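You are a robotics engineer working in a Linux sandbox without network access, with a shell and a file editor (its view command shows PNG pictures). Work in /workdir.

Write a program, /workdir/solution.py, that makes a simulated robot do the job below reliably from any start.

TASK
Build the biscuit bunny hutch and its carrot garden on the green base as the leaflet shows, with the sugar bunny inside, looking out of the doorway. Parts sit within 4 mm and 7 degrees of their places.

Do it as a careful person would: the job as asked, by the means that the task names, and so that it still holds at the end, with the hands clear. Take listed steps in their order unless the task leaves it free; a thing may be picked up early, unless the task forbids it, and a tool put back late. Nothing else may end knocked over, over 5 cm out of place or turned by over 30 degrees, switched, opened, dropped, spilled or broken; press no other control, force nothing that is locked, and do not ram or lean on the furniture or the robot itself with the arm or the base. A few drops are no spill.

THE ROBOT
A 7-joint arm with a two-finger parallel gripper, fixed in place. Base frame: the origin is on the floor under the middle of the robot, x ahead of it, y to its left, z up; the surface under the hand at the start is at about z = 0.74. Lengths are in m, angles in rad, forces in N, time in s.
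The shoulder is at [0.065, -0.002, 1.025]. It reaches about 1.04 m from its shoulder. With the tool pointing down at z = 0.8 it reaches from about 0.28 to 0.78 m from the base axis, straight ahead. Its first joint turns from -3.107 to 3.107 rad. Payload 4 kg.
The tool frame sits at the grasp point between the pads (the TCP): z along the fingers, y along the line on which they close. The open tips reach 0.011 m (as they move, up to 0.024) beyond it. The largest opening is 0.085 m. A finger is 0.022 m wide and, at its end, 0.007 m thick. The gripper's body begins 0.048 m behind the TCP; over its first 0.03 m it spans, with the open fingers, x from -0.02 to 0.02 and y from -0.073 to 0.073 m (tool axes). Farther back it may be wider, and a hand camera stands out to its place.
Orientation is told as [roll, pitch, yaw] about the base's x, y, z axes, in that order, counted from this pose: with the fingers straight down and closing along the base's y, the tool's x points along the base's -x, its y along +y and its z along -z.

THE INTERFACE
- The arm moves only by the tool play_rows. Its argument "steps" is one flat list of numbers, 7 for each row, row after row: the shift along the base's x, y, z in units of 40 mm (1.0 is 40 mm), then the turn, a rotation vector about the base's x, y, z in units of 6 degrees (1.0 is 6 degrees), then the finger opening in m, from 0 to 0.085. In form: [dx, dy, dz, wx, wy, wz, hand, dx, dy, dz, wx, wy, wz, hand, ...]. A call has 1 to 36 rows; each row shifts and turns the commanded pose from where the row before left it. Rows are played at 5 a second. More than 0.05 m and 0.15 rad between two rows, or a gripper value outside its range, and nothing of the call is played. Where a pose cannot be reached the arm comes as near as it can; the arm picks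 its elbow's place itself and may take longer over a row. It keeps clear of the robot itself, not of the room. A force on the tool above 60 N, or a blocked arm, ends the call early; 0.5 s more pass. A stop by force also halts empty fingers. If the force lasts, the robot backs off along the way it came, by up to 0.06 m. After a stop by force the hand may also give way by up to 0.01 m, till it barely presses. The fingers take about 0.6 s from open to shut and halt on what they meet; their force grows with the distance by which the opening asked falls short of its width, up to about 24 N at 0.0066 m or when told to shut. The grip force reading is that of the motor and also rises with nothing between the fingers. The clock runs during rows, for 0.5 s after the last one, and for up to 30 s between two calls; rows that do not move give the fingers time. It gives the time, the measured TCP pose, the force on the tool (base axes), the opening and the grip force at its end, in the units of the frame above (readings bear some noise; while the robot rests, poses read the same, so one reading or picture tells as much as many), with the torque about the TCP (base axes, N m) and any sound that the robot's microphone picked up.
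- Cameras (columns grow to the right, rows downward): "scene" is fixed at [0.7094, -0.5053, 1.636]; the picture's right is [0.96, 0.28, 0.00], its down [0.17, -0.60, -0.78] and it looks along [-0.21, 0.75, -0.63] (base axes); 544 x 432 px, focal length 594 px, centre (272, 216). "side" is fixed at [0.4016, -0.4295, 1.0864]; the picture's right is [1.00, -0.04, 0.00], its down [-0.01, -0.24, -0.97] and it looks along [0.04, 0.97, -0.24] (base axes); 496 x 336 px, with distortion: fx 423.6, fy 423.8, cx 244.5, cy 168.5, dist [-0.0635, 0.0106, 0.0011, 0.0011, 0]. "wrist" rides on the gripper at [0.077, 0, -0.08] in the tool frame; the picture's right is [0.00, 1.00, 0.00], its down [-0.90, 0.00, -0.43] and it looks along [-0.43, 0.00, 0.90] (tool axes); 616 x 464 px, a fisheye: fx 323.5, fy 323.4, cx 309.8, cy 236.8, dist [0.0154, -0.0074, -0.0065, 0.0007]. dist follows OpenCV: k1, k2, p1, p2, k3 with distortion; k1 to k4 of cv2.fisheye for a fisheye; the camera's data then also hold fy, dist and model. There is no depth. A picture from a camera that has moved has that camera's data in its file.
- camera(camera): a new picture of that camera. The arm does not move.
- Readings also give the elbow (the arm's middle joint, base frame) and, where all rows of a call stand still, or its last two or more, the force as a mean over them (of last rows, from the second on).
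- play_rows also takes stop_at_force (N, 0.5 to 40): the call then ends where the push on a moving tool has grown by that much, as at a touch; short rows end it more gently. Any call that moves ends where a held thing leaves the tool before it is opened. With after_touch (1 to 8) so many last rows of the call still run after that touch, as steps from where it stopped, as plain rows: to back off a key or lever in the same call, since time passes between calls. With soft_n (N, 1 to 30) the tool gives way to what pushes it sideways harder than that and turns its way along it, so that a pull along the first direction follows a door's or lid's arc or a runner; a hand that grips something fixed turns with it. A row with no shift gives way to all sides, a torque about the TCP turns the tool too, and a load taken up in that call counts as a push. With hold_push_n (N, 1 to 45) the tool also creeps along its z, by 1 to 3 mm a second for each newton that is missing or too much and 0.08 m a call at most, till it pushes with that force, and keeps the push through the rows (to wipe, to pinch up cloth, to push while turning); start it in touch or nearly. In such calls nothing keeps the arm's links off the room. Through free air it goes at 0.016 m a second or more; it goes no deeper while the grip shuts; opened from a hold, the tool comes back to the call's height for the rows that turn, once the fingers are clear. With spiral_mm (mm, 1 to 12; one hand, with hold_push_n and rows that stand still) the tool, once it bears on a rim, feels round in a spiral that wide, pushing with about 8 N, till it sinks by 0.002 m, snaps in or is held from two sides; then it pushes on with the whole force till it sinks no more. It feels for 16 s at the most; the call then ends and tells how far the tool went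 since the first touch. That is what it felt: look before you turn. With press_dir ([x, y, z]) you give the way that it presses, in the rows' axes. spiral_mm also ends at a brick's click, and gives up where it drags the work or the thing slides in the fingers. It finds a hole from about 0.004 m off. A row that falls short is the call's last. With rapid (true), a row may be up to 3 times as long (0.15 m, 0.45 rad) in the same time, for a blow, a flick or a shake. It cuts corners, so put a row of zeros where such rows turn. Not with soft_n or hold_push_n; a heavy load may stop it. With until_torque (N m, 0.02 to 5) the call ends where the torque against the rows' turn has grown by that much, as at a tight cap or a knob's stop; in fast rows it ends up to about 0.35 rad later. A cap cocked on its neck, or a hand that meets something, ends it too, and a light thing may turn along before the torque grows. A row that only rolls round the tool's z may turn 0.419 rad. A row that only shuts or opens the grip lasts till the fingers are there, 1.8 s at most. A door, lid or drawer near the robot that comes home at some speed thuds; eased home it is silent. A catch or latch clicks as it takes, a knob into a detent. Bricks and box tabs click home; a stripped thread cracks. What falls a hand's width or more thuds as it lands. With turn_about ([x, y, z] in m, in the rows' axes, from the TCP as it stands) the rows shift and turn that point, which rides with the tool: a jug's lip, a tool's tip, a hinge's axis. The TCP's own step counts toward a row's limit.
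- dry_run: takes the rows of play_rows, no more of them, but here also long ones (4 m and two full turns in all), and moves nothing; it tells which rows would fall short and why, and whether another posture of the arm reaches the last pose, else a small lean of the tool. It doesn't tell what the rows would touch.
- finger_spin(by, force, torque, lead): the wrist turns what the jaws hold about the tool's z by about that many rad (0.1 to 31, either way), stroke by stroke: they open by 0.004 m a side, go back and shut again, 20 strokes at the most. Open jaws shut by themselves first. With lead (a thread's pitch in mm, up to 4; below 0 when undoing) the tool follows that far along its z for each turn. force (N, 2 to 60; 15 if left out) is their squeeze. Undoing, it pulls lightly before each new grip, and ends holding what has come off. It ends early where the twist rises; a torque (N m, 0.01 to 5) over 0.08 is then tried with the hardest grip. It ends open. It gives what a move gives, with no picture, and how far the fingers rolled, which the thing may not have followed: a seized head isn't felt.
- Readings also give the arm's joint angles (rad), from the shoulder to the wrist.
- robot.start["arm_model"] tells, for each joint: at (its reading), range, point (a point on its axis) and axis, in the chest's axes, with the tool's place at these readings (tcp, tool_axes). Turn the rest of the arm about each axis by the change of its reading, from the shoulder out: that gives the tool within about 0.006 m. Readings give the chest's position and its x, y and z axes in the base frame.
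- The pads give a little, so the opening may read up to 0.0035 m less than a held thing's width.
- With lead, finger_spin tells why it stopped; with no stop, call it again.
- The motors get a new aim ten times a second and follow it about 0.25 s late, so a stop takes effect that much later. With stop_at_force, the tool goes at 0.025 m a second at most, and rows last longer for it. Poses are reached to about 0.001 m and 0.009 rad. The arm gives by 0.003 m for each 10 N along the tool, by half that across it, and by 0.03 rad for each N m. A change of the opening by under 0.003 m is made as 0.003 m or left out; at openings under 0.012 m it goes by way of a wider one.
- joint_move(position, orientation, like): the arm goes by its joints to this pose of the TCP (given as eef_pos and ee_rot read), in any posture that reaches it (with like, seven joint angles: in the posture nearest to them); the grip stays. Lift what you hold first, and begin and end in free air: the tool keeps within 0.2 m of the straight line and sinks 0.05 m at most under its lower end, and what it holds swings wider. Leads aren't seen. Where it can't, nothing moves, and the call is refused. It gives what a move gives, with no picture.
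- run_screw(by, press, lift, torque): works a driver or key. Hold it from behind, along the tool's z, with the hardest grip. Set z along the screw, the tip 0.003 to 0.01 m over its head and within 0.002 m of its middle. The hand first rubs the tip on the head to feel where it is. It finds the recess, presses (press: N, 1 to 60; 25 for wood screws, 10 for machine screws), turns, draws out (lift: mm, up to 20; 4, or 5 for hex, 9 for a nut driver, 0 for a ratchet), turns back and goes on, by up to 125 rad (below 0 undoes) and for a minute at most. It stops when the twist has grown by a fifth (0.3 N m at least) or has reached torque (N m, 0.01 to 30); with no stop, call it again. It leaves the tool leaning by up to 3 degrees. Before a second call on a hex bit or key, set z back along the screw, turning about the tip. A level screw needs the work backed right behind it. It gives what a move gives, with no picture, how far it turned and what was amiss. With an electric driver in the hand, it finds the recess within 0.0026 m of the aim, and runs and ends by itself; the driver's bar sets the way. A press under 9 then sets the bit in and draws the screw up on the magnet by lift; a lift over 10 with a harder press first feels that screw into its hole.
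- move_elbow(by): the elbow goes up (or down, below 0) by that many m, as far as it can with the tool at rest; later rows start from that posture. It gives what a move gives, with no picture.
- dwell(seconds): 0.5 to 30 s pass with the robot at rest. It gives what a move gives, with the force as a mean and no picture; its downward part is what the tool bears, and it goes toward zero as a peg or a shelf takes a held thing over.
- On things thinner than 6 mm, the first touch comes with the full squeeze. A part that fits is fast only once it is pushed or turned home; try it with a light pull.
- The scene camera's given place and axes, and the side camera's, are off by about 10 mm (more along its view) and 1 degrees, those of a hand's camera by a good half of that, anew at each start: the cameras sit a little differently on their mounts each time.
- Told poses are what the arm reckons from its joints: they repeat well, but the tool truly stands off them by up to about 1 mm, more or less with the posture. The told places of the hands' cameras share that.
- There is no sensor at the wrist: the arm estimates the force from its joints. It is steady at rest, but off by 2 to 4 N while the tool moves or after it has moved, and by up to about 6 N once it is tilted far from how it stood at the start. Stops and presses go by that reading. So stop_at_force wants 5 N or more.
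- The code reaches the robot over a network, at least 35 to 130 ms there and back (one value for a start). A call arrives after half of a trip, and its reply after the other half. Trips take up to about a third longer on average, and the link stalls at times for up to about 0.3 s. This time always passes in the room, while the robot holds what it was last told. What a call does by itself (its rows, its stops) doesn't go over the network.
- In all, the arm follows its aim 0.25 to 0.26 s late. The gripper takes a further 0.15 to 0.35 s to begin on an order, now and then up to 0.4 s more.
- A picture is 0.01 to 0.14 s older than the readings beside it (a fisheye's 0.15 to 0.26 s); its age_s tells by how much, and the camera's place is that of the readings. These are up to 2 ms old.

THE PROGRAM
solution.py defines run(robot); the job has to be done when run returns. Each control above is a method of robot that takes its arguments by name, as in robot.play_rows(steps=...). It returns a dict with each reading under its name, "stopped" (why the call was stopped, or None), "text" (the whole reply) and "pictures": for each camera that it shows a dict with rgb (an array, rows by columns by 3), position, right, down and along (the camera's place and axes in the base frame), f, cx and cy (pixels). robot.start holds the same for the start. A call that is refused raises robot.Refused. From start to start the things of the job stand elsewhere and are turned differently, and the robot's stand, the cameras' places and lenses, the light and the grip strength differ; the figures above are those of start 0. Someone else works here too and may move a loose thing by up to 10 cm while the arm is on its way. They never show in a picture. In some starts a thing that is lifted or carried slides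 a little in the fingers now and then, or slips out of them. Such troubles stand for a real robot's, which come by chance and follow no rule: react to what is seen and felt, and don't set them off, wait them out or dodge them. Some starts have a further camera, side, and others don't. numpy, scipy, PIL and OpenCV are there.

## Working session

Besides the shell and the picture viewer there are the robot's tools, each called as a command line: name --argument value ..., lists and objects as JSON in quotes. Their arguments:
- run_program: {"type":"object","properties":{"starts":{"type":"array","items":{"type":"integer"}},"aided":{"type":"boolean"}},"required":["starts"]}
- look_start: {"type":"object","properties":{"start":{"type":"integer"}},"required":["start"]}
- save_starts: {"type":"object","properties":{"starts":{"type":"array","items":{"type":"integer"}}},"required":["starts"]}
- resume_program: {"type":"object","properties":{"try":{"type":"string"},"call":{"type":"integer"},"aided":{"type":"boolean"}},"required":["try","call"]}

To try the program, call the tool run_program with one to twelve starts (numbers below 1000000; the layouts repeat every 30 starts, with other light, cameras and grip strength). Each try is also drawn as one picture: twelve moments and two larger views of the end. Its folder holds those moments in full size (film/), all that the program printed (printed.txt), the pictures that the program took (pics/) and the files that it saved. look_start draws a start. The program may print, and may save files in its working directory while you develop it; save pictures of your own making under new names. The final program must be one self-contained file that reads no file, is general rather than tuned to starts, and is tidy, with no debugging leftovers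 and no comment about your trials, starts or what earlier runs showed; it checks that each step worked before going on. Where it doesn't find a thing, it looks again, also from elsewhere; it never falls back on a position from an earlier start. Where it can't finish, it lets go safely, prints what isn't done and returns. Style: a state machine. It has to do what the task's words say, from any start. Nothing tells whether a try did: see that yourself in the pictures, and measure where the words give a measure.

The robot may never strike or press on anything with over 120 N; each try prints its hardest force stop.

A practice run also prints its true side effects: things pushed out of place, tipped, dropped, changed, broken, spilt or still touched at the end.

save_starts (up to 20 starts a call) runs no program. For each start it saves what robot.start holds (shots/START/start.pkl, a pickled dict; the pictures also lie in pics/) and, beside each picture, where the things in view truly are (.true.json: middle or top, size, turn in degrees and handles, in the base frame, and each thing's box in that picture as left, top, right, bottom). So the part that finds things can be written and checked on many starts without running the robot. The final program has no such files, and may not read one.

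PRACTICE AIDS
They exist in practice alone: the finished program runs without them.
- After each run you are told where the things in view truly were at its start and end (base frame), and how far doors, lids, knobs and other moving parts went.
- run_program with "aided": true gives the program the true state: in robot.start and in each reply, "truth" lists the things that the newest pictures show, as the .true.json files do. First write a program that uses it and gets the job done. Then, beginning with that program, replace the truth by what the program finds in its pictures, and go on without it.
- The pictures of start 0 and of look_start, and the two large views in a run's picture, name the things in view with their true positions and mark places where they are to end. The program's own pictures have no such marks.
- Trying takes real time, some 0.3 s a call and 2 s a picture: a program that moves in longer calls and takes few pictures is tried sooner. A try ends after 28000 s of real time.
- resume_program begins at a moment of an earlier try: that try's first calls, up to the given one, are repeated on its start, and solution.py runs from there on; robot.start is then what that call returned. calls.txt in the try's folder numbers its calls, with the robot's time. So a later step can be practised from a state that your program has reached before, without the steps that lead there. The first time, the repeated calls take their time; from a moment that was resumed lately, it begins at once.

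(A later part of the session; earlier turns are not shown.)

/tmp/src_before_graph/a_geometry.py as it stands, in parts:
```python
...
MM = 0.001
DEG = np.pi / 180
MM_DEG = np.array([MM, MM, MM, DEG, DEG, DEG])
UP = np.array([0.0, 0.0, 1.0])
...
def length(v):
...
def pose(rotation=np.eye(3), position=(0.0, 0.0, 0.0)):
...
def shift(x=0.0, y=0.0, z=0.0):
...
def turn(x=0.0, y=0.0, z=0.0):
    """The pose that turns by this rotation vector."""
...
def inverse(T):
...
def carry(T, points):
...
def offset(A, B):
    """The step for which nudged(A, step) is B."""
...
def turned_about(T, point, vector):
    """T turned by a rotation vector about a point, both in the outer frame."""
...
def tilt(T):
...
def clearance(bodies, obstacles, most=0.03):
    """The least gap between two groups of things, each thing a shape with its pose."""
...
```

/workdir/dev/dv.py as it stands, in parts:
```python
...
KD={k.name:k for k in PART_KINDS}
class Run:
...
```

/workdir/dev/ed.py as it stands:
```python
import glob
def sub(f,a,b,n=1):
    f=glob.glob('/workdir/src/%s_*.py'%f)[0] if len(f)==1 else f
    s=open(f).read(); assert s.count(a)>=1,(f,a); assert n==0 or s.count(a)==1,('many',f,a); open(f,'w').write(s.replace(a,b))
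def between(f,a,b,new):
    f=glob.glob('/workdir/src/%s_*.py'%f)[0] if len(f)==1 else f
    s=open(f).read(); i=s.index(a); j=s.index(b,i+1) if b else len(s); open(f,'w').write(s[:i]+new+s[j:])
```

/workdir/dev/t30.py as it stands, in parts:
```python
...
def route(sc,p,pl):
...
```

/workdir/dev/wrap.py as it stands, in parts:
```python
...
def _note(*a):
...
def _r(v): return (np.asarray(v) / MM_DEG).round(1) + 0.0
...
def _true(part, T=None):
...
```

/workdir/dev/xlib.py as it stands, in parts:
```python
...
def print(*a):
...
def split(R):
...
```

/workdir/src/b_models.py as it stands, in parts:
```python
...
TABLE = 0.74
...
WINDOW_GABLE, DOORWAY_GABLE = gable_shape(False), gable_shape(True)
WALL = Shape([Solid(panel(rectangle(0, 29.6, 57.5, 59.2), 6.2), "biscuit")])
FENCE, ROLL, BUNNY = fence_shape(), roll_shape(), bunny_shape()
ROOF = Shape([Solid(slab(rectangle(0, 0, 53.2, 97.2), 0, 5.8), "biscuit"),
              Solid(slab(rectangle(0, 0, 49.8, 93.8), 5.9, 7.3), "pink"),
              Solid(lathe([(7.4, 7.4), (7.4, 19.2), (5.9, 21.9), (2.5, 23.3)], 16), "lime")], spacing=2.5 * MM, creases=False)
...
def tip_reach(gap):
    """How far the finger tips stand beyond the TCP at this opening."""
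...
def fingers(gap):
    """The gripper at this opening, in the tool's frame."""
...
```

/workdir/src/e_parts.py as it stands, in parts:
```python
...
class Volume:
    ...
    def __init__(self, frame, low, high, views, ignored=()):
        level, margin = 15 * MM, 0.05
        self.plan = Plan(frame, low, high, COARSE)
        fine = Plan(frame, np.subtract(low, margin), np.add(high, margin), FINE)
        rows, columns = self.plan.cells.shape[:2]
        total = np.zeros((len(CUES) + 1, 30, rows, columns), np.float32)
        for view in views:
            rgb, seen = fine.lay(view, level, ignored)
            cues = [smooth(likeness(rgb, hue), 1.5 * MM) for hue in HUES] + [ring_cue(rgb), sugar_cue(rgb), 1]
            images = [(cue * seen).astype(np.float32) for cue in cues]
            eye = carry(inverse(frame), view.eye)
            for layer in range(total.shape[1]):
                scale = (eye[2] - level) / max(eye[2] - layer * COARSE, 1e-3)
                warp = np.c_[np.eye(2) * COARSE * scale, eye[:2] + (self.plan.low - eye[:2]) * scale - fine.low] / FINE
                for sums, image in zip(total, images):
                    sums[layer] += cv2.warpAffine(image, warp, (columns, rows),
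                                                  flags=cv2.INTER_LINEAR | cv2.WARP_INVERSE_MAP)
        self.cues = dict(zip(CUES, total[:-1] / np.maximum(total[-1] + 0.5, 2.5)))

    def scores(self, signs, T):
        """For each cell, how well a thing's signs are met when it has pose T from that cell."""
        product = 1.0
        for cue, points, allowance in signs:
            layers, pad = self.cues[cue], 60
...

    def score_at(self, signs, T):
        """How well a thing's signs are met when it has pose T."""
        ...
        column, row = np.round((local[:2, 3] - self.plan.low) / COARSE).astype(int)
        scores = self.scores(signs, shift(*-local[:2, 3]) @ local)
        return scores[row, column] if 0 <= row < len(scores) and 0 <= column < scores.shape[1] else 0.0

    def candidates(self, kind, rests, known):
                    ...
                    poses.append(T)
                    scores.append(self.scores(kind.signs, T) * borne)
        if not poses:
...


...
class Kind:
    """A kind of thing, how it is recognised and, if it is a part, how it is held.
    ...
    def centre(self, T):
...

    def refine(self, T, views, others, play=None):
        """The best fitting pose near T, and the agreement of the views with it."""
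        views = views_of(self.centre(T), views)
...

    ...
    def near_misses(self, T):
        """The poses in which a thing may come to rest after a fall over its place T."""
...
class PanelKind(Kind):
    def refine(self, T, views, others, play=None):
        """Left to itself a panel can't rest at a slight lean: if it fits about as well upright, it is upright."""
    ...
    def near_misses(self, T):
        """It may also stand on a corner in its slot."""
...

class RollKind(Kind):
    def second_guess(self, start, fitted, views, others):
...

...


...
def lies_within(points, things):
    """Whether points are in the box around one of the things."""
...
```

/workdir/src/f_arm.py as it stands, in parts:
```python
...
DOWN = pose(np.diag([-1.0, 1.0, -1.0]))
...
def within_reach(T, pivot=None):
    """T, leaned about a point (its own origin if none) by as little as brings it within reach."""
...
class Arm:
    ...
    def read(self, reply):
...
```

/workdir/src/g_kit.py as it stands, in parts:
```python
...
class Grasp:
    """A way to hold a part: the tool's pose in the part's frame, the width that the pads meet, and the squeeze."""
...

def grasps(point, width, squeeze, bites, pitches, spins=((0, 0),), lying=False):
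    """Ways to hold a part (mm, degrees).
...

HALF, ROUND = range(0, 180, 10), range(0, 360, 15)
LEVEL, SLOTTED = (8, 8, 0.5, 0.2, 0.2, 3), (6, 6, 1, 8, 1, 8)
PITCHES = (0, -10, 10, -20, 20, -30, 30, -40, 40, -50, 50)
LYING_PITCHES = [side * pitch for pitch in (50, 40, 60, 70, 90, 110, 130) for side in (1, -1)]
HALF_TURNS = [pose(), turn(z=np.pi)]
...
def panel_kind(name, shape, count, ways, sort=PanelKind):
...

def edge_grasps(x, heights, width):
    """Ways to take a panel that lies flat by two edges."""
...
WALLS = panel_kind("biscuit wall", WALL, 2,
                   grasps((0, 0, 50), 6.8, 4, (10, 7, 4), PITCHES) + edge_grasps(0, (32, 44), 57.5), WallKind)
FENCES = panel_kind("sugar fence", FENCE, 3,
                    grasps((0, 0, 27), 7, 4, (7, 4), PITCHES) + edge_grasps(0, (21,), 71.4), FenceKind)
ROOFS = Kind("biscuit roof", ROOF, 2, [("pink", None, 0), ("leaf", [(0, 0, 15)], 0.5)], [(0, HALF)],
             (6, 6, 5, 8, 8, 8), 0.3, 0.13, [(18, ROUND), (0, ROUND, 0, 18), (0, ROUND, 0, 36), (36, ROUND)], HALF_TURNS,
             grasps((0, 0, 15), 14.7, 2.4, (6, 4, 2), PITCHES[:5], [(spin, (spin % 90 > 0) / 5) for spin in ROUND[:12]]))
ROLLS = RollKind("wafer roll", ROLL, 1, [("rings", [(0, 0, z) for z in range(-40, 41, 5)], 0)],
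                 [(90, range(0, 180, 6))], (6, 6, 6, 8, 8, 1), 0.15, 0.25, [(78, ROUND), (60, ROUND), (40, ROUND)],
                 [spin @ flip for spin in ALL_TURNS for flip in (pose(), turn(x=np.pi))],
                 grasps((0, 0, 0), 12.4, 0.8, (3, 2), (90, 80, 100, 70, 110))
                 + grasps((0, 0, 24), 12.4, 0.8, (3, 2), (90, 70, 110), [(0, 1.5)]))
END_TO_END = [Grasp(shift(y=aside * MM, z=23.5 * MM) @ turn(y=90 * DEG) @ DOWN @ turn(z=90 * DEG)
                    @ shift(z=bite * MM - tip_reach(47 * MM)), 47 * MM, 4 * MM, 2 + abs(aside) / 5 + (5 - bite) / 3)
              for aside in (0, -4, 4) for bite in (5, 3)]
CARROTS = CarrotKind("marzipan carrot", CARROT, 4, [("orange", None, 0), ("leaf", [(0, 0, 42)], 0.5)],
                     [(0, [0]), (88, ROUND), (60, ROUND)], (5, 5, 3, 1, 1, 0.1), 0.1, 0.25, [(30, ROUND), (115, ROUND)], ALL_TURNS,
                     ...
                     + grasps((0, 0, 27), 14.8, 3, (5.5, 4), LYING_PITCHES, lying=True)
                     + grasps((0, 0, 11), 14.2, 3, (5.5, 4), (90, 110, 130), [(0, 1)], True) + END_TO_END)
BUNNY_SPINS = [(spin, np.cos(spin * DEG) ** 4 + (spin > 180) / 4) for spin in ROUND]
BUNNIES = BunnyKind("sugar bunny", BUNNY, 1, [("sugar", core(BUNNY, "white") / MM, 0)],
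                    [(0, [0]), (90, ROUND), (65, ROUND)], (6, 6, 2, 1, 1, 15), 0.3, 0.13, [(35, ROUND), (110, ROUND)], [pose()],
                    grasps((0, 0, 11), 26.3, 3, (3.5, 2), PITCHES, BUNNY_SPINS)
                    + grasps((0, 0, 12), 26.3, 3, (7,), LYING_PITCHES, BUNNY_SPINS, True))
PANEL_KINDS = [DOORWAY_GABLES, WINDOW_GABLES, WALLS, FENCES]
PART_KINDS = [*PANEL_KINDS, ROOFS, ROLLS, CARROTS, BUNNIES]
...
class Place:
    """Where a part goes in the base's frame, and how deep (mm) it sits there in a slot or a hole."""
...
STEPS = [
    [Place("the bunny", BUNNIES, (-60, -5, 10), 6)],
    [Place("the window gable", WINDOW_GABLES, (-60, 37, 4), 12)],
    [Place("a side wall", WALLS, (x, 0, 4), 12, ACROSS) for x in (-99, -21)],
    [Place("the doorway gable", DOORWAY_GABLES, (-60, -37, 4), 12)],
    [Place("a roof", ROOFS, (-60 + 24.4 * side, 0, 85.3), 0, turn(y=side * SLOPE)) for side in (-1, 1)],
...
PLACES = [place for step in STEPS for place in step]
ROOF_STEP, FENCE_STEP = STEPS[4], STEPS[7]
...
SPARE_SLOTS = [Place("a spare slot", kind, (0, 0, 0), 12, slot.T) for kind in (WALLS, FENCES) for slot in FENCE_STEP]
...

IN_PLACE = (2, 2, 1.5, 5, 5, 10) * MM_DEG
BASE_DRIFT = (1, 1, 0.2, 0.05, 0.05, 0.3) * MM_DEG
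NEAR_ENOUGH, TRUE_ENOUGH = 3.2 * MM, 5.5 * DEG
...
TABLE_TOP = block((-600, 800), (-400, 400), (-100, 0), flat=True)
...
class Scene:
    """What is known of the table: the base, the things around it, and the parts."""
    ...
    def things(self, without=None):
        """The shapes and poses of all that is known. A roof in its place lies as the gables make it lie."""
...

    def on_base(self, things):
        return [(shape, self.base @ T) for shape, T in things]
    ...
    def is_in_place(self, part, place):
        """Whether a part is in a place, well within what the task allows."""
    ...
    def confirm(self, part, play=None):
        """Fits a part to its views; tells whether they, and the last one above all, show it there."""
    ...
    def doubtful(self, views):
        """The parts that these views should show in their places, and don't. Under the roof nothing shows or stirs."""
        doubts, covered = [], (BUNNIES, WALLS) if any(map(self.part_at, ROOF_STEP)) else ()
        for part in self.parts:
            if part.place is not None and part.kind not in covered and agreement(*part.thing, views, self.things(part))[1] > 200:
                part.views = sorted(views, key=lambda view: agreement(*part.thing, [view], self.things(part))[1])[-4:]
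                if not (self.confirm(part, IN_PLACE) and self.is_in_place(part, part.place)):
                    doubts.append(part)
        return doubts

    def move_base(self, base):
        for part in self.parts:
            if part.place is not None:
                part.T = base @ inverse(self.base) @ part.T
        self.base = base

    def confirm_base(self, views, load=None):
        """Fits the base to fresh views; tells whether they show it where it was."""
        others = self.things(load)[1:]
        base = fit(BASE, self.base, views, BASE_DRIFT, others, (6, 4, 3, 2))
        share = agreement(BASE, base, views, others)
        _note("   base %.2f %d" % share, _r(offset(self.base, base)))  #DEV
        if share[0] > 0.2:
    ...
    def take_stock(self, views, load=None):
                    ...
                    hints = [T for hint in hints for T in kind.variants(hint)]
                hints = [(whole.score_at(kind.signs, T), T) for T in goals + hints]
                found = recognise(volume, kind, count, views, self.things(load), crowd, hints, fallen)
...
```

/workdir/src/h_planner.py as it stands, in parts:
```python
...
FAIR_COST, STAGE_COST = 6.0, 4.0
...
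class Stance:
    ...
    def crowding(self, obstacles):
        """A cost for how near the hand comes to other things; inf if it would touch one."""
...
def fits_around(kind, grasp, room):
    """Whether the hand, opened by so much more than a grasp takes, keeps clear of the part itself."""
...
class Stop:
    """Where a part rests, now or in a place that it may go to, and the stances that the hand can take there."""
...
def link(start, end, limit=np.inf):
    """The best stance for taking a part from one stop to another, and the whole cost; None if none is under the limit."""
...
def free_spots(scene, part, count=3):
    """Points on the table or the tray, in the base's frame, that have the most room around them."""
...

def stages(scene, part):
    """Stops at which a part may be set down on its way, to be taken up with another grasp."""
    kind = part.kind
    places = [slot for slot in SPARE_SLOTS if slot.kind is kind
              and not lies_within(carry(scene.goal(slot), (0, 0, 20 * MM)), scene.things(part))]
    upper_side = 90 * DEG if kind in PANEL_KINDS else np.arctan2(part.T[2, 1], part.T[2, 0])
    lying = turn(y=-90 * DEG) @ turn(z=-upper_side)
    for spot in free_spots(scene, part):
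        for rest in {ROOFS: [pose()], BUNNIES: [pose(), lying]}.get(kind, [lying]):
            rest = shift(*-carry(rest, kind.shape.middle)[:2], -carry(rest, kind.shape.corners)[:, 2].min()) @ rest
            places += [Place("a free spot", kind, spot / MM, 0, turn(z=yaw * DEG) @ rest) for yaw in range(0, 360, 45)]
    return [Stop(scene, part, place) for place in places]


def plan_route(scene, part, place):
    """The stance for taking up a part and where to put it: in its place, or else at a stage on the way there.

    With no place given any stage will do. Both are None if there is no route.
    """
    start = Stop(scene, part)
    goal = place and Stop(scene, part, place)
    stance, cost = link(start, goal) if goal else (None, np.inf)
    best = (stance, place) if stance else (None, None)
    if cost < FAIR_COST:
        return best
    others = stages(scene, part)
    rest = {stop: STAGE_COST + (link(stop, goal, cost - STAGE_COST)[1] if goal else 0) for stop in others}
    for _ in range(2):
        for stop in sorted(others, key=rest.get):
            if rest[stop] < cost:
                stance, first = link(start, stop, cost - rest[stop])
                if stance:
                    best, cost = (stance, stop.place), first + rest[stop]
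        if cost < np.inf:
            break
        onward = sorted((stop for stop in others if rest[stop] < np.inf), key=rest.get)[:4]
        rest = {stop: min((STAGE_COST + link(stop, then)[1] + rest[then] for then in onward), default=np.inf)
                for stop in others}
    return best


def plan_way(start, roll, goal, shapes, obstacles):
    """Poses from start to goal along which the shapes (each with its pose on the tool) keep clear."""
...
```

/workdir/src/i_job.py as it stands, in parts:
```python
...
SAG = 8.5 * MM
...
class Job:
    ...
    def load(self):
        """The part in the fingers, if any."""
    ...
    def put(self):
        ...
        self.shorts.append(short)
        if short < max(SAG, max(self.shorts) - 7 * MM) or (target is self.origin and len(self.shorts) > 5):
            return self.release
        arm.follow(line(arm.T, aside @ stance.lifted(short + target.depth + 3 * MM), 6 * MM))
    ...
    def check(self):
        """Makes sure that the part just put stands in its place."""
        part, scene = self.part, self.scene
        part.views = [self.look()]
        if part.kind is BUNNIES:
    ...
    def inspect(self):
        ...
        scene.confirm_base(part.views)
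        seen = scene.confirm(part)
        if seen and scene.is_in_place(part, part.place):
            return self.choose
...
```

```bash
cd /workdir && python - <<'E'
exec(open('dev/ed.py').read())
# 1: placed parts
sub('g','''        doubts, covered = [], (BUNNIES, WALLS) if any(map(self.part_at, ROOF_STEP)) else ()
''','''        doubts, covered = [], {step[0].kind for step in STEPS[:4] if any(map(self.part_at, ROOF_STEP))}
''')
sub('g','''                if not (self.confirm(part, IN_PLACE) and self.is_in_place(part, part.place)):
                    doubts.append(part)
        return doubts
''','''                if not (self.confirm(part, IN_PLACE) and self.is_in_place(part, part.place)):
                    doubts.append(part)
        return doubts

    def examine(self, part):
        """Fits a part that was put in its place to its views: there, unless it clearly fits better some other way."""
        kind, others = part.kind, self.things(part)
        goal = min((self.goal(part.place) @ twin for twin in kind.twins), key=lambda T: length(offset(T, part.T)[3:]))
        T, share = kind.refine(goal, part.views, others, SEATED)
        fits = [(T, 1.2 * share)] + [kind.refine(start, part.views, others) for start in [part.T, *kind.near_misses(goal)]]
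        T, share = max(fits, key=lambda found: found[1])
        _note("   examine %.2f %.2f" % (fits[0][1], max(s for _, s in fits[1:])), _r(offset(goal, T)), _true(part, T))  #DEV
        if share > 0.7 * kind.least:
            part.T = T
        return share > 0.7 * kind.least
''')
sub('g','''IN_PLACE = (2, 2, 1.5, 5, 5, 10) * MM_DEG
''','''IN_PLACE, SEATED = (2, 2, 1.5, 5, 5, 10) * MM_DEG, (0.3, 0.3, 0.3, 0.5, 0.5, 0.5) * MM_DEG
''')
sub('i','''        seen = scene.confirm(part)
        if seen and scene.is_in_place(part, part.place):''','''        seen = scene.examine(part)
        if seen and scene.is_in_place(part, part.place):''')
# 2: acceptance
sub('i','''        if short < max(SAG, max(self.shorts) - 7 * MM) or (target is self.origin and len(self.shorts) > 5):
''','''        is_in = short < (SAG if len(self.shorts) == 1 else max(SAG / 2, max(self.shorts) - 7 * MM))
        if is_in or (target is self.origin and len(self.shorts) > 5):
''')
sub('i','''        """Makes sure that the part just put stands in its place."""
        part, scene = self.part, self.scene
''','''        """Makes sure that the part just put stands in its place; thoroughly, if it stopped short on the way in."""
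        part, scene = self.part, self.scene
        if max(self.shorts) > SAG / 2:
            return self.inspect
''')
# 3: carrot thin end
sub('g','grasps((0, 0, 11), 14.2, 3,','grasps((0, 0, 11), 12, 3,')
E
python dev/t55.py 021_start231 021_start232 021_start233 021_start234 021_start241; cat dev/slips.py | head -20
```

```text
231 571 sugar fence [169.  50.  18.] axis [ 0.04 -1.   -0.01] err [-0. -1.  1.] 90 grasps [7 0] 36
232 92 sugar bunny [170. -95.  12.] axis [ 0.17 -0.97 -0.15] err [ 1. -2. -0.] 99 grasps [72  0] 864
233 622 sugar fence [164. -15.   5.] axis [-0.92 -0.4   0.01] err [ 1. -0.  1.] 90 grasps [14  2] 36
234 775 sugar fence [147. -16.  19.] axis [-0.94 -0.34  0.07] err [ 0.  0. -0.] 88 grasps [14  8] 36
241 472 marzipan carrot [197.  35.  21.] axis [-0.9  -0.44  0.01] err [ 0. -0. -0.] 90 grasps [58  0] 73
exec(open('/workdir/dev/dv.py').read())
import os,re
for d in sorted(glob.glob('/workdir/runs/0[12]*')):
    if not os.path.exists(d+'/calls.pkl') or not os.path.exists(d+'/dev.txt'): continue
    t=open(d+'/dev.txt').read()
    if 'left the tool' not in t.replace('forced: the held thing left the tool','') and 'is lost' not in t: continue
    L=pickle.load(open(d+'/calls.pkl','rb')); C=L['calls']; last=None
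    for i,(n,kw,r) in enumerate(C):
        if not isinstance(r,dict): continue
        if n=='play_rows':
            if r.get('stopped') and 'left the tool' in r['stopped'] and 'forced' not in r['stopped']:
                S=np.reshape(kw['steps'],(-1,7)); txt=[l for l in r['text'].split('\n') if 'sound' in l or 'heard' in l]
                print(d[-12:],i+1,r['stopped'][:18],len(S),'ask %.1f'%(S[0,6]*1e3),'z0 %.0f z1 %.0f'%((last['eef_pos'][2]-.74)*1e3,(r['eef_pos'][2]-.74)*1e3),'xy moved %.0f'%(1e3*length(np.subtract(r['eef_pos'][:2],last['eef_pos'][:2]))),txt)
            last=r
```

View /workdir/view/a.png

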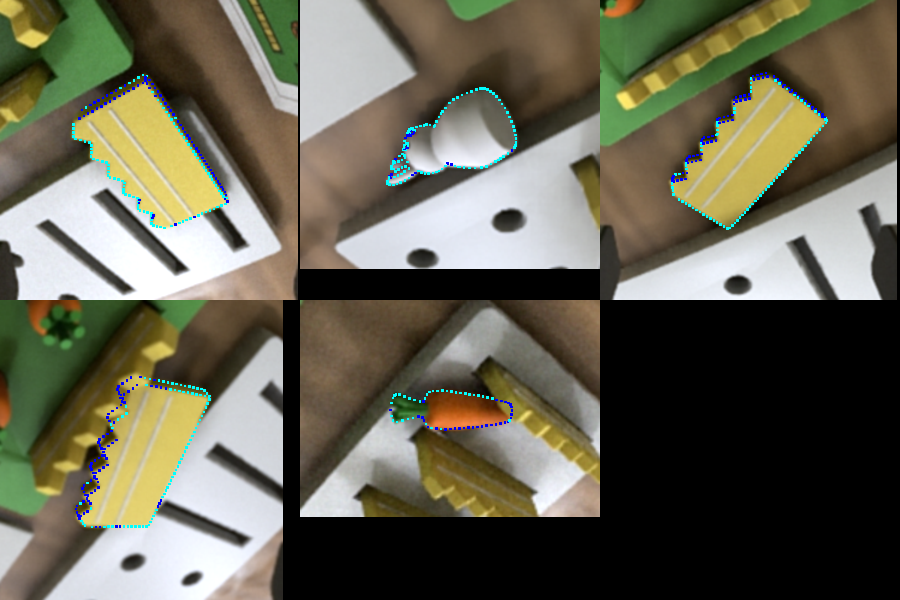

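```bash
cd /workdir && python dev/slips.py | cut -c1-150; cat dev/t30.py
```

```text
/013_start10 403 stopped in row 6:  9 ask 11.8 z0 76 z1 81 xy moved 164 []
/013_start13 204 stopped in row 5:  23 ask 11.7 z0 68 z1 167 xy moved 5 []
/014_start13 134 stopped in row 4:  4 ask 10.0 z0 32 z1 32 xy moved 0 []
/014_start13 249 stopped in row 1:  4 ask 9.8 z0 34 z1 35 xy moved 1 []
015_start123 182 stopped in row 7:  15 ask 2.5 z0 130 z1 260 xy moved 8 []
015_start126 47 stopped in row 6:  7 ask 23.3 z0 33 z1 60 xy moved 0 []
015_start142 318 stopped in row 30: 32 ask 11.8 z0 75 z1 80 xy moved 208 []
019_start142 285 stopped in row 23: 32 ask 11.8 z0 76 z1 78 xy moved 246 []
s/019_start7 285 stopped in row 9:  12 ask 12.3 z0 69 z1 159 xy moved 135 ['heard: thud']
020_start215 49 stopped in row 23: 26 ask 23.3 z0 64 z1 93 xy moved 326 []
020_start215 261 stopped in row 14: 36 ask 12.3 z0 68 z1 158 xy moved 44 []
020_start227 130 stopped in row 11: 28 ask 2.8 z0 101 z1 132 xy moved 102 []
021_start234 520 stopped in row 7:  7 ask 11.8 z0 67 z1 96 xy moved 0 []
021_start239 183 stopped in row 7:  7 ask 12.3 z0 40 z1 70 xy moved 0 []
021_start239 338 stopped in row 27: 32 ask 11.8 z0 77 z1 77 xy moved 116 []
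exec(open('/workdir/dev/dv.py').read())
sys.path.insert(0,'/workdir'); from tools_truth import truth as TR
def truth_scene(i):
    tr=TR(i); B=tpose([t for t in tr if t['name']=='garden base'][0]); sc=Scene(B)
    for t in tr:
        if t['name'] in KD:
            T=truth_pose(t); k=KD[t['name']]
            if t['tilt']>20:
                T=shift(*t['centre'])@turn(z=(t['yaw'])*DEG)@turn(x=t['tilt']*DEG)@shift(*-k.shape.middle)
            sc.parts.append(Part(k,T))
    g=[p for p in sc.parts if p.kind is WINDOW_GABLES][0].T; f=[p for p in sc.parts if p.kind is FENCES][0].T
    sc.fixtures=[(LEAFLET,B@shift(.01,.09)),(FIXTURE_KINDS[1].shape,g@shift(0,-.075,-.004)),(FIXTURE_KINDS[2].shape,f@shift(0,-.083,-.004)),(FIXTURE_KINDS[3].shape,B@shift(0,-.148,0))]+[(BOTTLE,B@shift(u,v)) for u,v in((.443,.026),(.443,-.093))]
    return sc
def route(sc,p,pl):
    s=''
    for hop in range(4):
        a,to=plan_route(sc,p,pl)
        if a is None: return s+'NONE'
        b,c=Stop(sc,p,to).stance(a.grasp)
        if to is not pl or a.cost+c>2 or hop: s+='>%s%d/%d'%('' if to is pl else to.name[-2:],180-tilt(a.held)/DEG+.5,180-tilt(b.held)/DEG+.5)+('l%d'%(max(a.lean,b.lean)/DEG+.5) if a.lean or b.lean else '')
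        p.T=sc.goal(to)
        if to is pl: return s
    return s+'LOOP'
if __name__=='__main__':
  for i in map(int,sys.argv[1:]) if sys.argv[1:] else range(30):
    sc=truth_scene(i); s='%2d '%i; t0=time.time()
    for pl in PLACES:
        p=[p for p in sc.parts if p.kind is pl.kind and not p.place][0]; r=route(sc,p,pl)
        if r: s+='%s%s '%(pl.kind.name[-4:],r)
        p.T=sc.goal(pl); p.place=pl
    print(s,'%.0fs'%(time.time()-t0),flush=True)
```

```bash
cd /workdir && cat > dev/t60.py <<'E'
# own rough model of where dropped parts come to rest -> dev/falls.pkl
exec(open('/workdir/dev/dv.py').read())
from scipy.optimize import linprog
def sd(shape,P):
    b=shape.planes[:,:3]@P.T+shape.planes[:,3:]; d=np.maximum.reduceat(b,shape.first_planes); k=d.argmin(0)
    ends=np.r_[shape.first_planes[1:],len(shape.planes)]; idx=np.arange(len(b))[:,None]
    i=np.where((idx>=shape.first_planes[k])&(idx<ends[k]),b,-9).argmax(0)
    return d.min(0),shape.planes[i,:3]
COM={'sugar bunny':(0,0,.016),'marzipan carrot':(0,0,.022),'biscuit roof':(0,0,.004)}
def settle(kind,T,things):
    sh=kind.shape; com=COM.get(kind.name,sh.middle); last=[]
    for it in range(120):
        c=carry(T,com); A=[];b=[]
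        for s,S in things:
            loc=carry(inverse(S),c)
            if length(loc-np.clip(loc,s.low,s.high))>sh.radius*1.3+.01: continue
            for (a,TA,o,TO,sg) in ((sh,T,s,S,1),(s,S,sh,T,-1)):
                W=carry(TA,a.frame); P=carry(inverse(TO),W); m=((P>o.low-.005)&(P<o.high+.005)).all(1)
                if m.any():
                    d,n=sd(o,P[m]); n=sg*n@TO[:3,:3].T; k=np.argsort(d)[:150]; k=k[d[k]<.005]
                    A.append(-np.c_[n[k],np.cross(W[m][k]-c,n[k])/sh.radius]); b.append(d[k])
        if not A: T=shift(z=-.004)@T; continue
        A=np.vstack(A); b=np.concatenate(b); n=len(b); r=.002
        res=linprog(np.r_[0,0,1,0,0,0,0,0,-1,0,0,0,20]+np.r_[[.03]*12,0],A_ub=np.c_[A,-A,-np.ones(n)] if n else None,b_ub=b if n else None,bounds=[(0,r)]*12+[(0,None)])
        x=res.x[:6]-res.x[6:12]; T=shift(*x[:3])@turned_about(T,c,x[3:]/sh.radius)
        last.append(c[2])
        if len(last)>12 and abs(last[-10]-last[-1])<1e-4: break
    return T
if __name__=='__main__':
    rng=np.random.default_rng(0); out=[]
    for d in sorted(glob.glob('/workdir/runs/019*'))+sorted(glob.glob('/workdir/runs/021*')):
        R=Run(d); done=set()
        for x in R.snaps:
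            if x['what']=='state' and x['state']=='pick' and x['place'] is not None and x['place'] not in done:
                done.add(x['place']); sc=R.scene(x); p=sc.parts[x['part']]; pl=PLACES[x['place']]; u=np.clip(rng.uniform(-.15,1.15),0,1)
                c=p.centre*(1-u)+u*p.kind.centre(sc.goal(pl))+rng.normal(0,.02,3); c[2]=TABLE+.2
                T=shift(*c)@pose(Rotation.random(random_state=rng.integers(1e9)).as_matrix())@shift(*-p.kind.shape.middle)
                things=sc.things(p)+sc.on_base([(TABLE_TOP,pose())])
                while clearance([(p.kind.shape,T)],things,.02)>.006: T=shift(z=-.004)@T
                T=settle(p.kind,T,things); y=dict(x,parts=list(x['parts'])); y['parts'][x['part']]=(p.kind.name,T,None); y['run']=d[-3:]; out.append(y)
    pickle.dump(out,open('/workdir/dev/falls.pkl','wb')); print(len(out))
E
cat > dev/t61.py <<'E'
# which of the modelled falls have a route
exec(open('/workdir/dev/dv.py').read())
F=pickle.load(open('/workdir/dev/falls.pkl','rb'))
def one(i):
    x=F[i]; sc=Run.scene(None,x); p=sc.parts[x['part']]; pl=PLACES[x['place']]; t0=time.process_time()
    a,to=plan_route(sc,p,pl); r='none' if a is None else 'direct' if to is pl else 'stage'
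    if a is None and 'in_the_way' in globals() and in_the_way(sc,p,pl): r='clear'
    return i,p.kind.name,r,time.process_time()-t0,(carry(inverse(sc.base),p.centre)*1e3).round(),(inverse(sc.base)@p.T)[2,:3].round(2)
if __name__=='__main__':
    from multiprocessing import Pool
    names=[a for a in sys.argv[1:] if a!='-v']
    I=[i for i,x in enumerate(F) if not names or x['parts'][x['part']][0].split()[-1] in names]
    with Pool(2) as P: res=P.map(one,I,1)
    pickle.dump(res,open('/workdir/dev/routes.pkl','wb'))
    for k in KD:
        rs=[r for r in res if r[1]==k]
        if rs: print(k,{w:sum(r[2]==w for r in rs) for w in('direct','stage','clear','none')},'max %.0fs'%max(r[3] for r in rs))
        if '-v' in sys.argv:
            for r in rs:
                if r[2]=='none': print('  ',r[0],r[4],r[5])
E
export OMP_NUM_THREADS=1; time python dev/t60.py && time timeout 500 python dev/t61.py
```

```text
284
doorway gable {'direct': 6, 'stage': 15, 'clear': 0, 'none': 0} max 0s
window gable {'direct': 2, 'stage': 0, 'clear': 0, 'none': 19} max 0s
biscuit wall {'direct': 1, 'stage': 25, 'clear': 0, 'none': 16} max 1s
sugar fence {'direct': 3, 'stage': 0, 'clear': 0, 'none': 42} max 1s
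biscuit roof {'direct': 16, 'stage': 0, 'clear': 0, 'none': 25} max 3s
wafer roll {'direct': 13, 'stage': 2, 'clear': 0, 'none': 4} max 3s
marzipan carrot {'direct': 38, 'stage': 21, 'clear': 0, 'none': 13} max 6s
sugar bunny {'direct': 4, 'stage': 18, 'clear': 0, 'none': 1} max 4s
real	0m27.277s
user	0m26.962s
sys	0m0.244s

real	3m19.095s
user	6m33.776s
sys	0m0.153s
```

```bash
cd /workdir && python - <<'E'
exec(open('dev/ed.py').read())
between('g','def grasps(','HALF, ROUND =','''def grasps(point, width, squeeze, bites, pitches, spins=((0, 0),), lying=False, frame=pose()):
    """Ways to hold a part (mm, degrees).

    The pads close on a point, from any of the spins about a frame's z (each with a cost) and with
    the fingers at any of the pitches. They reach beyond that point by one of the bites: with their
    tips or, on a part that lies, with their lowest corners.
    The opening asked lies under the part's width by the squeeze: brittle parts get little.
    """
    found = []
    for (spin, cost), pitch, bite in itertools.product(spins, pitches, bites):
        cost += abs(abs(pitch) - pitches[0]) / 120 + (bites[0] - bite) / 15 + lying
        aside, angle = 0.0, pitch * DEG
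        if lying and pitch % 90:
            bite /= abs(np.sin(angle)) + abs(np.cos(angle))
            aside = (bite - 11) * np.sign(np.sin(2 * angle))
        T = (shift(*np.multiply(point, MM)) @ frame @ turn(z=spin * DEG) @ turn(y=angle) @ DOWN
             @ shift(aside * MM, 0, bite * MM - tip_reach(width * MM)))
        found.append(Grasp(T, width * MM, squeeze * MM, cost))
    return found


def end_grasps(xs, height, bites, pitches=(0,)):
    """Ways to take a part that lies by its foot and its top, only to move it elsewhere."""
    return [grasp for x in xs for grasp in
            grasps((x, 0, height / 2), height, 3.5, bites, pitches, [(0, 1 + abs(x) / 15)], True, turn(x=90 * DEG))]


''')
sub('g','''grasps((0, 0, 50), 6.8, 4, (10, 7, 4), PITCHES) + edge_grasps(0, (32, 44), 57.5), WallKind)''',
'''grasps((0, 0, 50), 6.8, 4, (10, 7, 4), PITCHES) + edge_grasps(0, (32, 44, 16), 57.5)
                   + end_grasps((0, -14, 14), 59.2, (1.9,), PITCHES[:7]), WallKind)''')
sub('g','''grasps((0, 0, 27), 7, 4, (7, 4), PITCHES) + edge_grasps(0, (21,), 71.4), FenceKind)''',
'''grasps((0, 0, 27), 7, 4, (7, 4), PITCHES) + edge_grasps(0, (21, 11), 71.4)
                    + end_grasps((0, -12, 12, -24, 24), 37, (1.9,), PITCHES[:7]), FenceKind)''')
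between('g','END_TO_END = [','CARROTS =','')
sub('g','+ END_TO_END)','\n                     + end_grasps((0, -4, 4), 47, (5, 3)))')
sub('g','True) \n','True)\n')
sub('g','''[(spin, (spin % 90 > 0) / 5) for spin in ROUND[:12]]))''','''[(spin, (spin % 90 > 0) / 5) for spin in ROUND[:12]])
             + [grasp for y, pitches in ((0, (0, 180, -25, 25, -155, 155)), (34, (0, 180, 30, 60, 75, 90, 105, 120, 150)))
                for grasp in grasps((0, y, 3), 53.2, 3, (2,), pitches, [(90, 1)], True)]
             + [grasp for y in (0, -25, 25) for grasp in grasps((20, y, 3.6), 7.3, 4, (2,), (90, 70, 110), [(0, 2)], frame=turn(x=90 * DEG))])''')
sub('g','''+ grasps((0, 0, 12), 26.3, 3, (7,), LYING_PITCHES, BUNNY_SPINS, True))''','''+ grasps((0, 0, 12), 26.3, 3, (7,), LYING_PITCHES, BUNNY_SPINS, True)
                    + grasps((0, 0, 11), 26.3, 3, (2, -1), (90, 70, 110), [(spin, 3) for spin in range(0, 360, 10)]))''')
sub('h','''        for rest in {ROOFS: [pose()], BUNNIES: [pose(), lying]}.get(kind, [lying]):
''','''        for rest in rests:
''')
sub('h','''    for spot in free_spots(scene, part):
''','''    rests = {ROOFS: [pose(), turn(x=45 * DEG), turn(y=-35 * DEG)], BUNNIES: [pose(), lying], FENCES: [pose(), lying]}.get(kind, [lying])
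    for spot in free_spots(scene, part):
''')
E
export OMP_NUM_THREADS=1; time timeout 570 python dev/t61.py -v wall fence roof
```

```text
biscuit wall {'direct': 1, 'stage': 38, 'clear': 0, 'none': 3} max 2s
   62 [-148.  -93.    6.] [-0.11  0.99 -0.  ]
   186 [-162.  -62.   11.] [ 0.25 -0.97  0.03]
   276 [-129.   12.   34.] [ 0.32 -0.57  0.76]
sugar fence {'direct': 3, 'stage': 40, 'clear': 0, 'none': 2} max 2s
   120 [179.  59.  17.] [ 0.  1. -0.]
   165 [69. 37. 44.] [ 0.74 -0.68 -0.  ]
biscuit roof {'direct': 19, 'stage': 5, 'clear': 0, 'none': 17} max 9s
   20 [12. -6. 45.] [ 0.    0.69 -0.72]
   21 [-93.  16.  74.] [-0.07  0.59 -0.81]
   51 [-134.  -80.   12.] [ 0.   -0.34 -0.94]
   65 [-55. -12.  64.] [-0.51  0.61 -0.61]
   76 [-46.   2.  60.] [-0.29  0.25 -0.93]
   77 [-42. -22.  85.] [ 0.51  0.14 -0.85]
   84 [ 19. -91.  12.] [-0.43  0.   -0.9 ]
   98 [-134.    4.   33.] [-0.   -0.75 -0.66]
   113 [ -37. -135.   17.] [-0.61  0.   -0.79]
   129 [-16. -93.  12.] [ 0.22  0.11 -0.97]
   143 [  18. -233.   12.] [-0.37 -0.14 -0.92]
   144 [-122.  -83.   12.] [ 0.42  0.   -0.91]
   159 [-103.  -87.   12.] [ 0.35  0.01 -0.94]
   174 [  3. -57.  28.] [ 0.64  0.2  -0.74]
   189 [-108. -118.   17.] [-0.19  0.24 -0.95]
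   272 [-61. -88.  20.] [-0.28 -0.33 -0.9 ]
   278 [  8. -62.  37.] [ 0.    0.83 -0.56]
real	2m1.162s
user	3m56.018s
sys	0m0.170s
```

```bash
cd /workdir && python - <<'E'
exec(open('dev/ed.py').read())
between('g','ROOFS = Kind(','ROLLS = ','''ROOF_FALLS = ([(lean, ROUND) for lean in (18, 36, 65, 130, 160)]
              + [(0, ROUND, 0, spin) for spin in (18, 36, 70, 100, 130, 155)])
ROOF_EDGE_GRASPS = [grasp for y, pitches in ((0, (0, 180, 25, -25, 155, -155)), (34, (0, 180, 30, 60, 105, 120, 135, 150)))
                    for aslant in (0, -15, 15) for grasp in
                    grasps((0, y, 3), 53.2, 3, (2,), pitches, [(90, 1 + abs(aslant) / 15)], True, turn(y=aslant * DEG))]
ROOFS = RoofKind("biscuit roof", ROOF, 2, [("pink", None, 0), ("leaf", [(0, 0, 15)], 0.5)], [(0, HALF)],
                 (6, 6, 5, 8, 8, 8), 0.3, 0.13, ROOF_FALLS, HALF_TURNS,
                 grasps((0, 0, 15), 14.7, 2.4, (6, 4, 2), PITCHES[:5], [(spin, (spin % 90 > 0) / 5) for spin in ROUND[:12]])
                 + ROOF_EDGE_GRASPS)
''')
sub('e','''class RollKind(Kind):''','''class RoofKind(Kind):
    def signs_at(self, T):
        """From below it is plain biscuit."""
        return self.signs if T[2, 2] > 0.5 else [("baked", self.signs[0][1] - 3 * MM * UP, 0)]


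class RollKind(Kind):''')
sub('e','''    def refine(self, T, views, others, play=None):
        """The best fitting''','''    def signs_at(self, T):
        return self.signs

    def refine(self, T, views, others, play=None):
        """The best fitting''')
sub('e','''    def scores(self, signs, T):
        """For each cell, how well a thing's signs are met when it has pose T from that cell."""
        product = 1.0
        for cue, points, allowance in signs:''','''    def scores(self, kind, T):
        """For each cell, how well a thing's signs are met when it has pose T from that cell."""
        product = 1.0
        for cue, points, allowance in kind.signs_at(T):''')
sub('e','def score_at(self, signs, T):','def score_at(self, kind, T):')
sub('e','scores = self.scores(signs, shift','scores = self.scores(kind, shift')
sub('e','self.scores(kind.signs, T)','self.scores(kind, T)')
sub('g','whole.score_at(kind.signs, T)','whole.score_at(kind, T)')
sub('e','''np.maximum(total[-1] + 0.5, 2.5)))
''','''np.maximum(total[-1] + 0.5, 2.5)))
        self.cues["baked"] = np.minimum(self.cues["biscuit"] + self.cues["pink"], 1)
''')
between('h','def stages(','def plan_way(','''def stages(scene, part):
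    """Stops at which a part may be set down on its way, to be taken up with another grasp."""
    kind = part.kind
    places = [slot for slot in SPARE_SLOTS if slot.kind is kind
              and not lies_within(carry(scene.goal(slot), (0, 0, 20 * MM)), scene.things(part))]
    upper_side = 90 * DEG if kind in PANEL_KINDS else np.arctan2(part.T[2, 1], part.T[2, 0])
    lying = turn(y=-90 * DEG) @ turn(z=-upper_side)
    rests = [pose(), lying] if kind in (BUNNIES, FENCES) else [lying]
    if kind is ROOFS:
        rests = [turn(x=lean * DEG) for lean in ((0,) if tilt(part.T) < 50 * DEG else (0, 35, 65, 160))]
    for spot, rest in itertools.product(free_spots(scene, part), rests):
        rest = shift(*-carry(rest, kind.shape.middle)[:2], -carry(rest, kind.shape.corners)[:, 2].min()) @ rest
        places += [Place("a free spot", kind, spot / MM, 0, turn(z=yaw * DEG) @ rest) for yaw in range(0, 360, 45)]
    return [Stop(scene, part, place) for place in places]


def plan_route(scene, part, place):
    """The stance for taking up a part and where to put it: in its place, or else at a stage on the way there.

    With no place given any stage will do. Both are None if there is no route.
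    """
    def onward_cost(stop):
        if goal is None:
            return 0
        if part.kind is ROOFS and tilt(stop.place.T) < 90 * DEG:
            # Set down on an edge with its knob up, a roof lies down flat by itself.
            return 2 + 2 * tilt(stop.place.T)
        return link(stop, goal, cost - STAGE_COST)[1]

    start = Stop(scene, part)
    goal = place and Stop(scene, part, place)
    stance, cost = link(start, goal) if goal else (None, np.inf)
    best = (stance, place) if stance else (None, None)
    if cost < FAIR_COST or not any(start.stance(grasp)[0] for grasp in part.kind.grasps):
        return best
    others = stages(scene, part)
    rest = {stop: STAGE_COST + onward_cost(stop) for stop in others}
    for _ in range(2):
        for stop in sorted(others, key=rest.get):
            if rest[stop] < cost:
                stance, first = link(start, stop, cost - rest[stop])
                if stance:
                    best, cost = (stance, stop.place), first + rest[stop]
        if cost < np.inf:
            break
        onward = sorted((stop for stop in others if rest[stop] < np.inf), key=rest.get)[:6]
        rest = {stop: min((STAGE_COST + link(stop, then)[1] + rest[then] for then in onward), default=np.inf)
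                for stop in others}
    return best


def in_the_way(scene, part, place):
    """A part nearby that can be moved, and without which there would be a route for this one."""
    for other in sorted(scene.parts, key=lambda other: length(other.centre - part.centre))[1:4]:
        if other.place is None and plan_route(scene.without(other), part, place)[0] and plan_route(scene, other, None)[0]:
            return other
    return None


''')
sub('g','''    def on_base(self, things):''','''    def without(self, part):
        scene = Scene(self.base)
        scene.fixtures, scene.parts = self.fixtures, [other for other in self.parts if other is not part]
        return scene

    def on_base(self, things):''')
sub('i','''        is_in = short < (SAG if len(self.shorts) == 1 else max(SAG / 2, max(self.shorts) - 7 * MM))
        if is_in or (target is self.origin and len(self.shorts) > 5):
''','''        is_in = short < (SAG if len(self.shorts) == 1 else max(SAG / 2, max(self.shorts) - 7 * MM))
        if is_in or not (target.depth or target in PLACES) or (target is self.origin and len(self.shorts) > 5):
''')
E
export OMP_NUM_THREADS=1; time timeout 578 python dev/t61.py -v roof roll carrot bunny
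```

```text
biscuit roof {'direct': 16, 'stage': 2, 'clear': 0, 'none': 23} max 16s
   5 [-63. -12.  69.] [ 0.63  0.46 -0.62]
   6 [-42.  -5.  84.] [-0.3   0.47 -0.83]
   20 [12. -6. 45.] [ 0.    0.69 -0.72]
   21 [-93.  16.  74.] [-0.07  0.59 -0.81]
   35 [ -76. -153.   17.] [ 0.61  0.   -0.79]
   50 [-47.   5.  93.] [-0.51 -0.13  0.85]
   51 [-134.  -80.   12.] [ 0.   -0.34 -0.94]
   65 [-55. -12.  64.] [-0.51  0.61 -0.61]
   76 [-46.   2.  60.] [-0.29  0.25 -0.93]
   77 [-42. -22.  85.] [ 0.51  0.14 -0.85]
   84 [ 19. -91.  12.] [-0.43  0.   -0.9 ]
   98 [-134.    4.   33.] [-0.   -0.75 -0.66]
   113 [ -37. -135.   17.] [-0.61  0.   -0.79]
   129 [-16. -93.  12.] [ 0.22  0.11 -0.97]
   143 [  18. -233.   12.] [-0.37 -0.14 -0.92]
   144 [-122.  -83.   12.] [ 0.42  0.   -0.91]
   159 [-103.  -87.   12.] [ 0.35  0.01 -0.94]
   174 [  3. -57.  28.] [ 0.64  0.2  -0.74]
   203 [  6. -59.  25.] [-0.98  0.   -0.22]
   247 [-135.    2.   24.] [-0.97  0.   -0.24]
   272 [-61. -88.  20.] [-0.28 -0.33 -0.9 ]
   278 [  8. -62.  37.] [ 0.    0.83 -0.56]
   279 [ -95. -114.   30.] [-0.99  0.   -0.12]
wafer roll {'direct': 13, 'stage': 2, 'clear': 0, 'none': 4} max 3s
   37 [  6. -92.  10.] [-0.68  0.73  0.08]
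   52 [  3. -43.  23.] [ 0.6 -0.8 -0. ]
   130 [  5. -39.  22.] [ 0.9  -0.44  0.  ]
   280 [  10. -118.   50.] [ 0.  0. -1.]
marzipan carrot {'direct': 38, 'stage': 21, 'clear': 3, 'none': 10} max 5s
   9 [ 70. -76.   7.] [-0.7  -0.7   0.08]
   10 [72. 73.  7.] [ 0.5  -0.86  0.09]
   54 [408. -79.   7.] [-0.38  0.92  0.08]
   118 [136. -21.   7.] [0.7  0.7  0.08]
   192 [139. -14.  12.] [-0.36 -0.86  0.35]
   222 [235.  38.   7.] [-0.92  0.38  0.08]
   238 [228.  42.  22.] [-0.8   0.6   0.09]
   250 [135. -37.   7.] [0.61 0.79 0.09]
   251 [ 98. -73.   7.] [0.7  0.7  0.08]
   282 [21.  9. 23.] [-0.92 -0.38  0.08]
sugar bunny {'direct': 4, 'stage': 19, 'clear': 0, 'none': 0} max 5s
real	3m3.700s
user	6m0.583s
sys	0m0.200s
```

```bash
cd /workdir && python - <<'E'
exec(open('dev/ed.py').read())
between('g','def end_grasps(','HALF, ROUND =','')
between('g','def edge_grasps(','ROLLS = ','''def edge_grasps(points, width, pitches=LYING_PITCHES, cost=0, frame=pose(), bites=(1.9,)):
    """Ways to take a part that lies flat by two edges, closing along a frame's x; the first point is the best."""
    return [grasp for i, point in enumerate(points)
            for grasp in grasps(point, width, 3, bites, pitches, [(90, cost + i / 5)], True, frame)]


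def end_grasps(xs, height, pitches=(90, 70, 110, 55, 125), bites=(1.9,)):
    """Ways to take a part that lies by its foot and its top, only to move it elsewhere."""
    return edge_grasps([(x, 0, height / 2) for x in xs], height, pitches, 1, turn(y=90 * DEG), bites)


GABLE_GRASPS = grasps((0, 0, 80), 6.5, 4, (10, 7), PITCHES)
DOORWAY_GABLES = panel_kind("doorway gable", DOORWAY_GABLE, 1,
                            GABLE_GRASPS + edge_grasps([(31.25, 0, 32), (-31.25, 0, 32)], 25.5), DoorwayKind)
WINDOW_GABLES = panel_kind("window gable", WINDOW_GABLE, 1, GABLE_GRASPS)
WALLS = panel_kind("biscuit wall", WALL, 2, grasps((0, 0, 50), 6.8, 4, (10, 7, 4), PITCHES)
                   + edge_grasps([(0, 0, z) for z in (32, 44, 16)], 57.5) + end_grasps((0, -14, 14), 59.2), WallKind)
FENCES = panel_kind("sugar fence", FENCE, 3, grasps((0, 0, 27), 7, 4, (7, 4), PITCHES)
                    + edge_grasps([(0, 0, 21), (0, 0, 11)], 71.4) + end_grasps((0, -12, 12, -24, 24), 37), FenceKind)
ROOF_FALLS = ([(lean, ROUND) for lean in (18, 36, 65, 130, 160)]
              + [(0, ROUND, 0, spin) for spin in (18, 36, 70, 100, 130, 155)])
ROOF_GRASPS = (grasps((0, 0, 15), 14.7, 2.4, (6, 4, 2), PITCHES[:5], [(spin, (spin % 90 > 0) / 5) for spin in ROUND[:12]])
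               + [grasp for aslant in (0, -15, 15) for grasp in
                  edge_grasps([(0, 34, 3), (0, 0, 3)], 53.2, LYING_PITCHES + [25, -25], 1 + abs(aslant) / 15,
                              turn(y=aslant * DEG) @ turn(x=-90 * DEG))])
ROOFS = RoofKind("biscuit roof", ROOF, 2, [("pink", None, 0), ("leaf", [(0, 0, 15)], 0.5)], [(0, HALF)],
                 (6, 6, 5, 8, 8, 8), 0.3, 0.13, ROOF_FALLS, HALF_TURNS, ROOF_GRASPS)
''')
sub('g','end_grasps((0, -4, 4), 47, (5, 3))','end_grasps((0, -4, 4), 47, (90,), (5, 3))')
E
cat > dev/t62.py <<'E'
exec(open('/workdir/dev/dv.py').read())
F=pickle.load(open('/workdir/dev/falls.pkl','rb'))
for i in map(int,sys.argv[1:]):
    x=F[i]; sc=Run.scene(None,x); p=sc.parts[x['part']]; st=Stop(sc,p); why={}
    for g in p.kind.grasps:
        for s in st.within_reach(g):
            if not fits_around(p.kind,g,s.opening-g.width): k='self'
            elif s.crowding(st.obstacles)<np.inf: k='ok'
            else:
                jaws=[(fingers(g.width),s.held),(fingers(s.opening),s.loose)]
                k='ground' if clearance(jaws,[t for t in st.obstacles if t[0].flat],.003)<.0004 else 'other' if clearance(jaws,[t for t in st.obstacles if not t[0].flat],.003)<.0007 else 'wrist'
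            k='%.0f%s'%(g.width*1e3,k); why[k]=why.get(k,0)+1
    print(i,why)
E
python dev/t62.py 51 84 113 129 144 203 279 37 52 130 280 9 10 54 118 222 238 250 282
```

```text
51 {'53other': 30, '53wrist': 46, '53ok': 56, '53ground': 30}
84 {'53ground': 90, '53wrist': 12, '53other': 18, '53ok': 26}
113 {'53ground': 48, '53ok': 30, '53wrist': 4}
129 {'53other': 55, '53wrist': 2, '53ok': 35, '53ground': 20}
144 {'53ok': 42, '53ground': 40, '53other': 8}
203 {}
279 {}
37 {'12ground': 298, '12other': 26}
52 {'12other': 50, '12ground': 322}
130 {'12other': 50, '12ground': 410}
280 {}
9 {'15ground': 502, '12ground': 72}
10 {'15ground': 324, '12ground': 48}
54 {'15ground': 430, '15other': 36, '47ground': 62, '47other': 4, '47wrist': 2}
118 {'15ground': 514, '12ground': 28, '47ground': 108}
222 {'15ground': 416, '12ground': 52, '47ground': 12}
238 {'15ground': 464, '15other': 56, '12ground': 32, '47ground': 54, '12other': 4, '47other': 6}
250 {'15ground': 272, '12ground': 92, '47ground': 108}
282 {'15ground': 458, '15other': 44, '12ground': 18, '47ground': 62, '12other': 2, '47other': 6}
```

```bash
cd /workdir && python - <<'E'
exec(open('dev/ed.py').read())
between('g','ROOF_GRASPS = ','ROOFS = ','''KNOB_SPINS = [(spin, (spin % 90 > 0) / 5) for spin in ROUND[:12]]
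ROOF_GRASPS = (grasps((0, 0, 15), 14.7, 2.4, (6, 4, 2), PITCHES[:5], KNOB_SPINS)
               + [grasp for spin in (0, 15, 45, 90, 135, 165) for grasp in
                  grasps((0, 0, 15), 14.7, 2.4, (6,), (45, 135, 25, 155), [(0, 0.5)], True, turn(z=spin * DEG) @ turn(y=-90 * DEG))]
               + [grasp for aslant in (0, -15, 15) for grasp in
                  edge_grasps([(0, 34, 3), (0, 0, 3)], 53.2, LYING_PITCHES + [25, -25], 1 + abs(aslant) / 15,
                              turn(y=aslant * DEG) @ turn(x=-90 * DEG))])
''')
sub('g','end_grasps((0, -4, 4), 47, (90,), (5, 3))','end_grasps((0, -5, 5, -8, 8), 47, (90, 70, 110), (5, 2))')
sub('g','''+ grasps((0, 0, 24), 12.4, 0.8, (3, 2), (90, 70, 110), [(0, 1.5)]))''','''+ grasps((0, 0, 24), 12.4, 0.8, (3, 2, 0.5), (90, 70, 110), [(0, 1.5)]))''')
E
python dev/t62.py 203 279 37 9 10 54 118 222 238 250 282; python - <<'E'
exec(open('/workdir/dev/dv.py').read())
for g in ROOF_GRASPS[180:]:
    if g.width<.02 and abs(g.T[1,1])>.999 and g.cost>1.4: print(g.T[:3,2].round(2),g.cost,fits_around(ROOFS,g,.008))
F=pickle.load(open('/workdir/dev/falls.pkl','rb'))
for i in (9,10,54,222,282):
    x=F[i]; sc=Run.scene(None,x); p=sc.parts[x['part']]; print(i,p.centre,length(p.centre[:2]),(inverse(sc.base)@p.T)[:3,2])
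E
```

```text
203 {}
279 {'15other': 16, '15ok': 8, '15wrist': 2}
37 {'12ground': 343, '12other': 39, '12ok': 2}
9 {'15ground': 502, '12ground': 72, '47ground': 20}
10 {'15ground': 324, '12ground': 48, '47ground': 34, '47ok': 6}
54 {'15ground': 430, '15other': 36, '47ground': 224, '47other': 26, '47wrist': 6, '47ok': 56}
118 {'15ground': 514, '12ground': 28, '47ground': 495, '47wrist': 5}
222 {'15ground': 416, '12ground': 52, '47ground': 78, '47other': 2}
238 {'15ground': 464, '15other': 56, '12ground': 32, '47ground': 218, '12other': 4, '47other': 102}
250 {'15ground': 272, '12ground': 92, '47ground': 480, '47ok': 12, '47wrist': 8}
282 {'15ground': 458, '15other': 44, '12ground': 18, '47ground': 222, '12other': 2, '47other': 90}
[ 0.71  0.   -0.71] 1.5 True
[-0.71  0.   -0.71] 2.25 True
[ 0.91  0.   -0.42] 1.6666666666666667 True
[-0.91  0.   -0.42] 2.4166666666666665 True
9 [0.47 0.41 0.75] 0.6200000138832513 [-0.97  0.23  0.08]
10 [0.57 0.51 0.75] 0.7683638676936374 [-1.    0.05  0.09]
54 [0.77 0.16 0.75] 0.784926957395989 [-0.24 -0.97  0.08]
222 [0.62 0.36 0.75] 0.7138089237777682 [-0.97  0.22  0.08]
282 [0.42 0.57 0.76] 0.7120020879588386 [ 0.86 -0.5   0.08]
```

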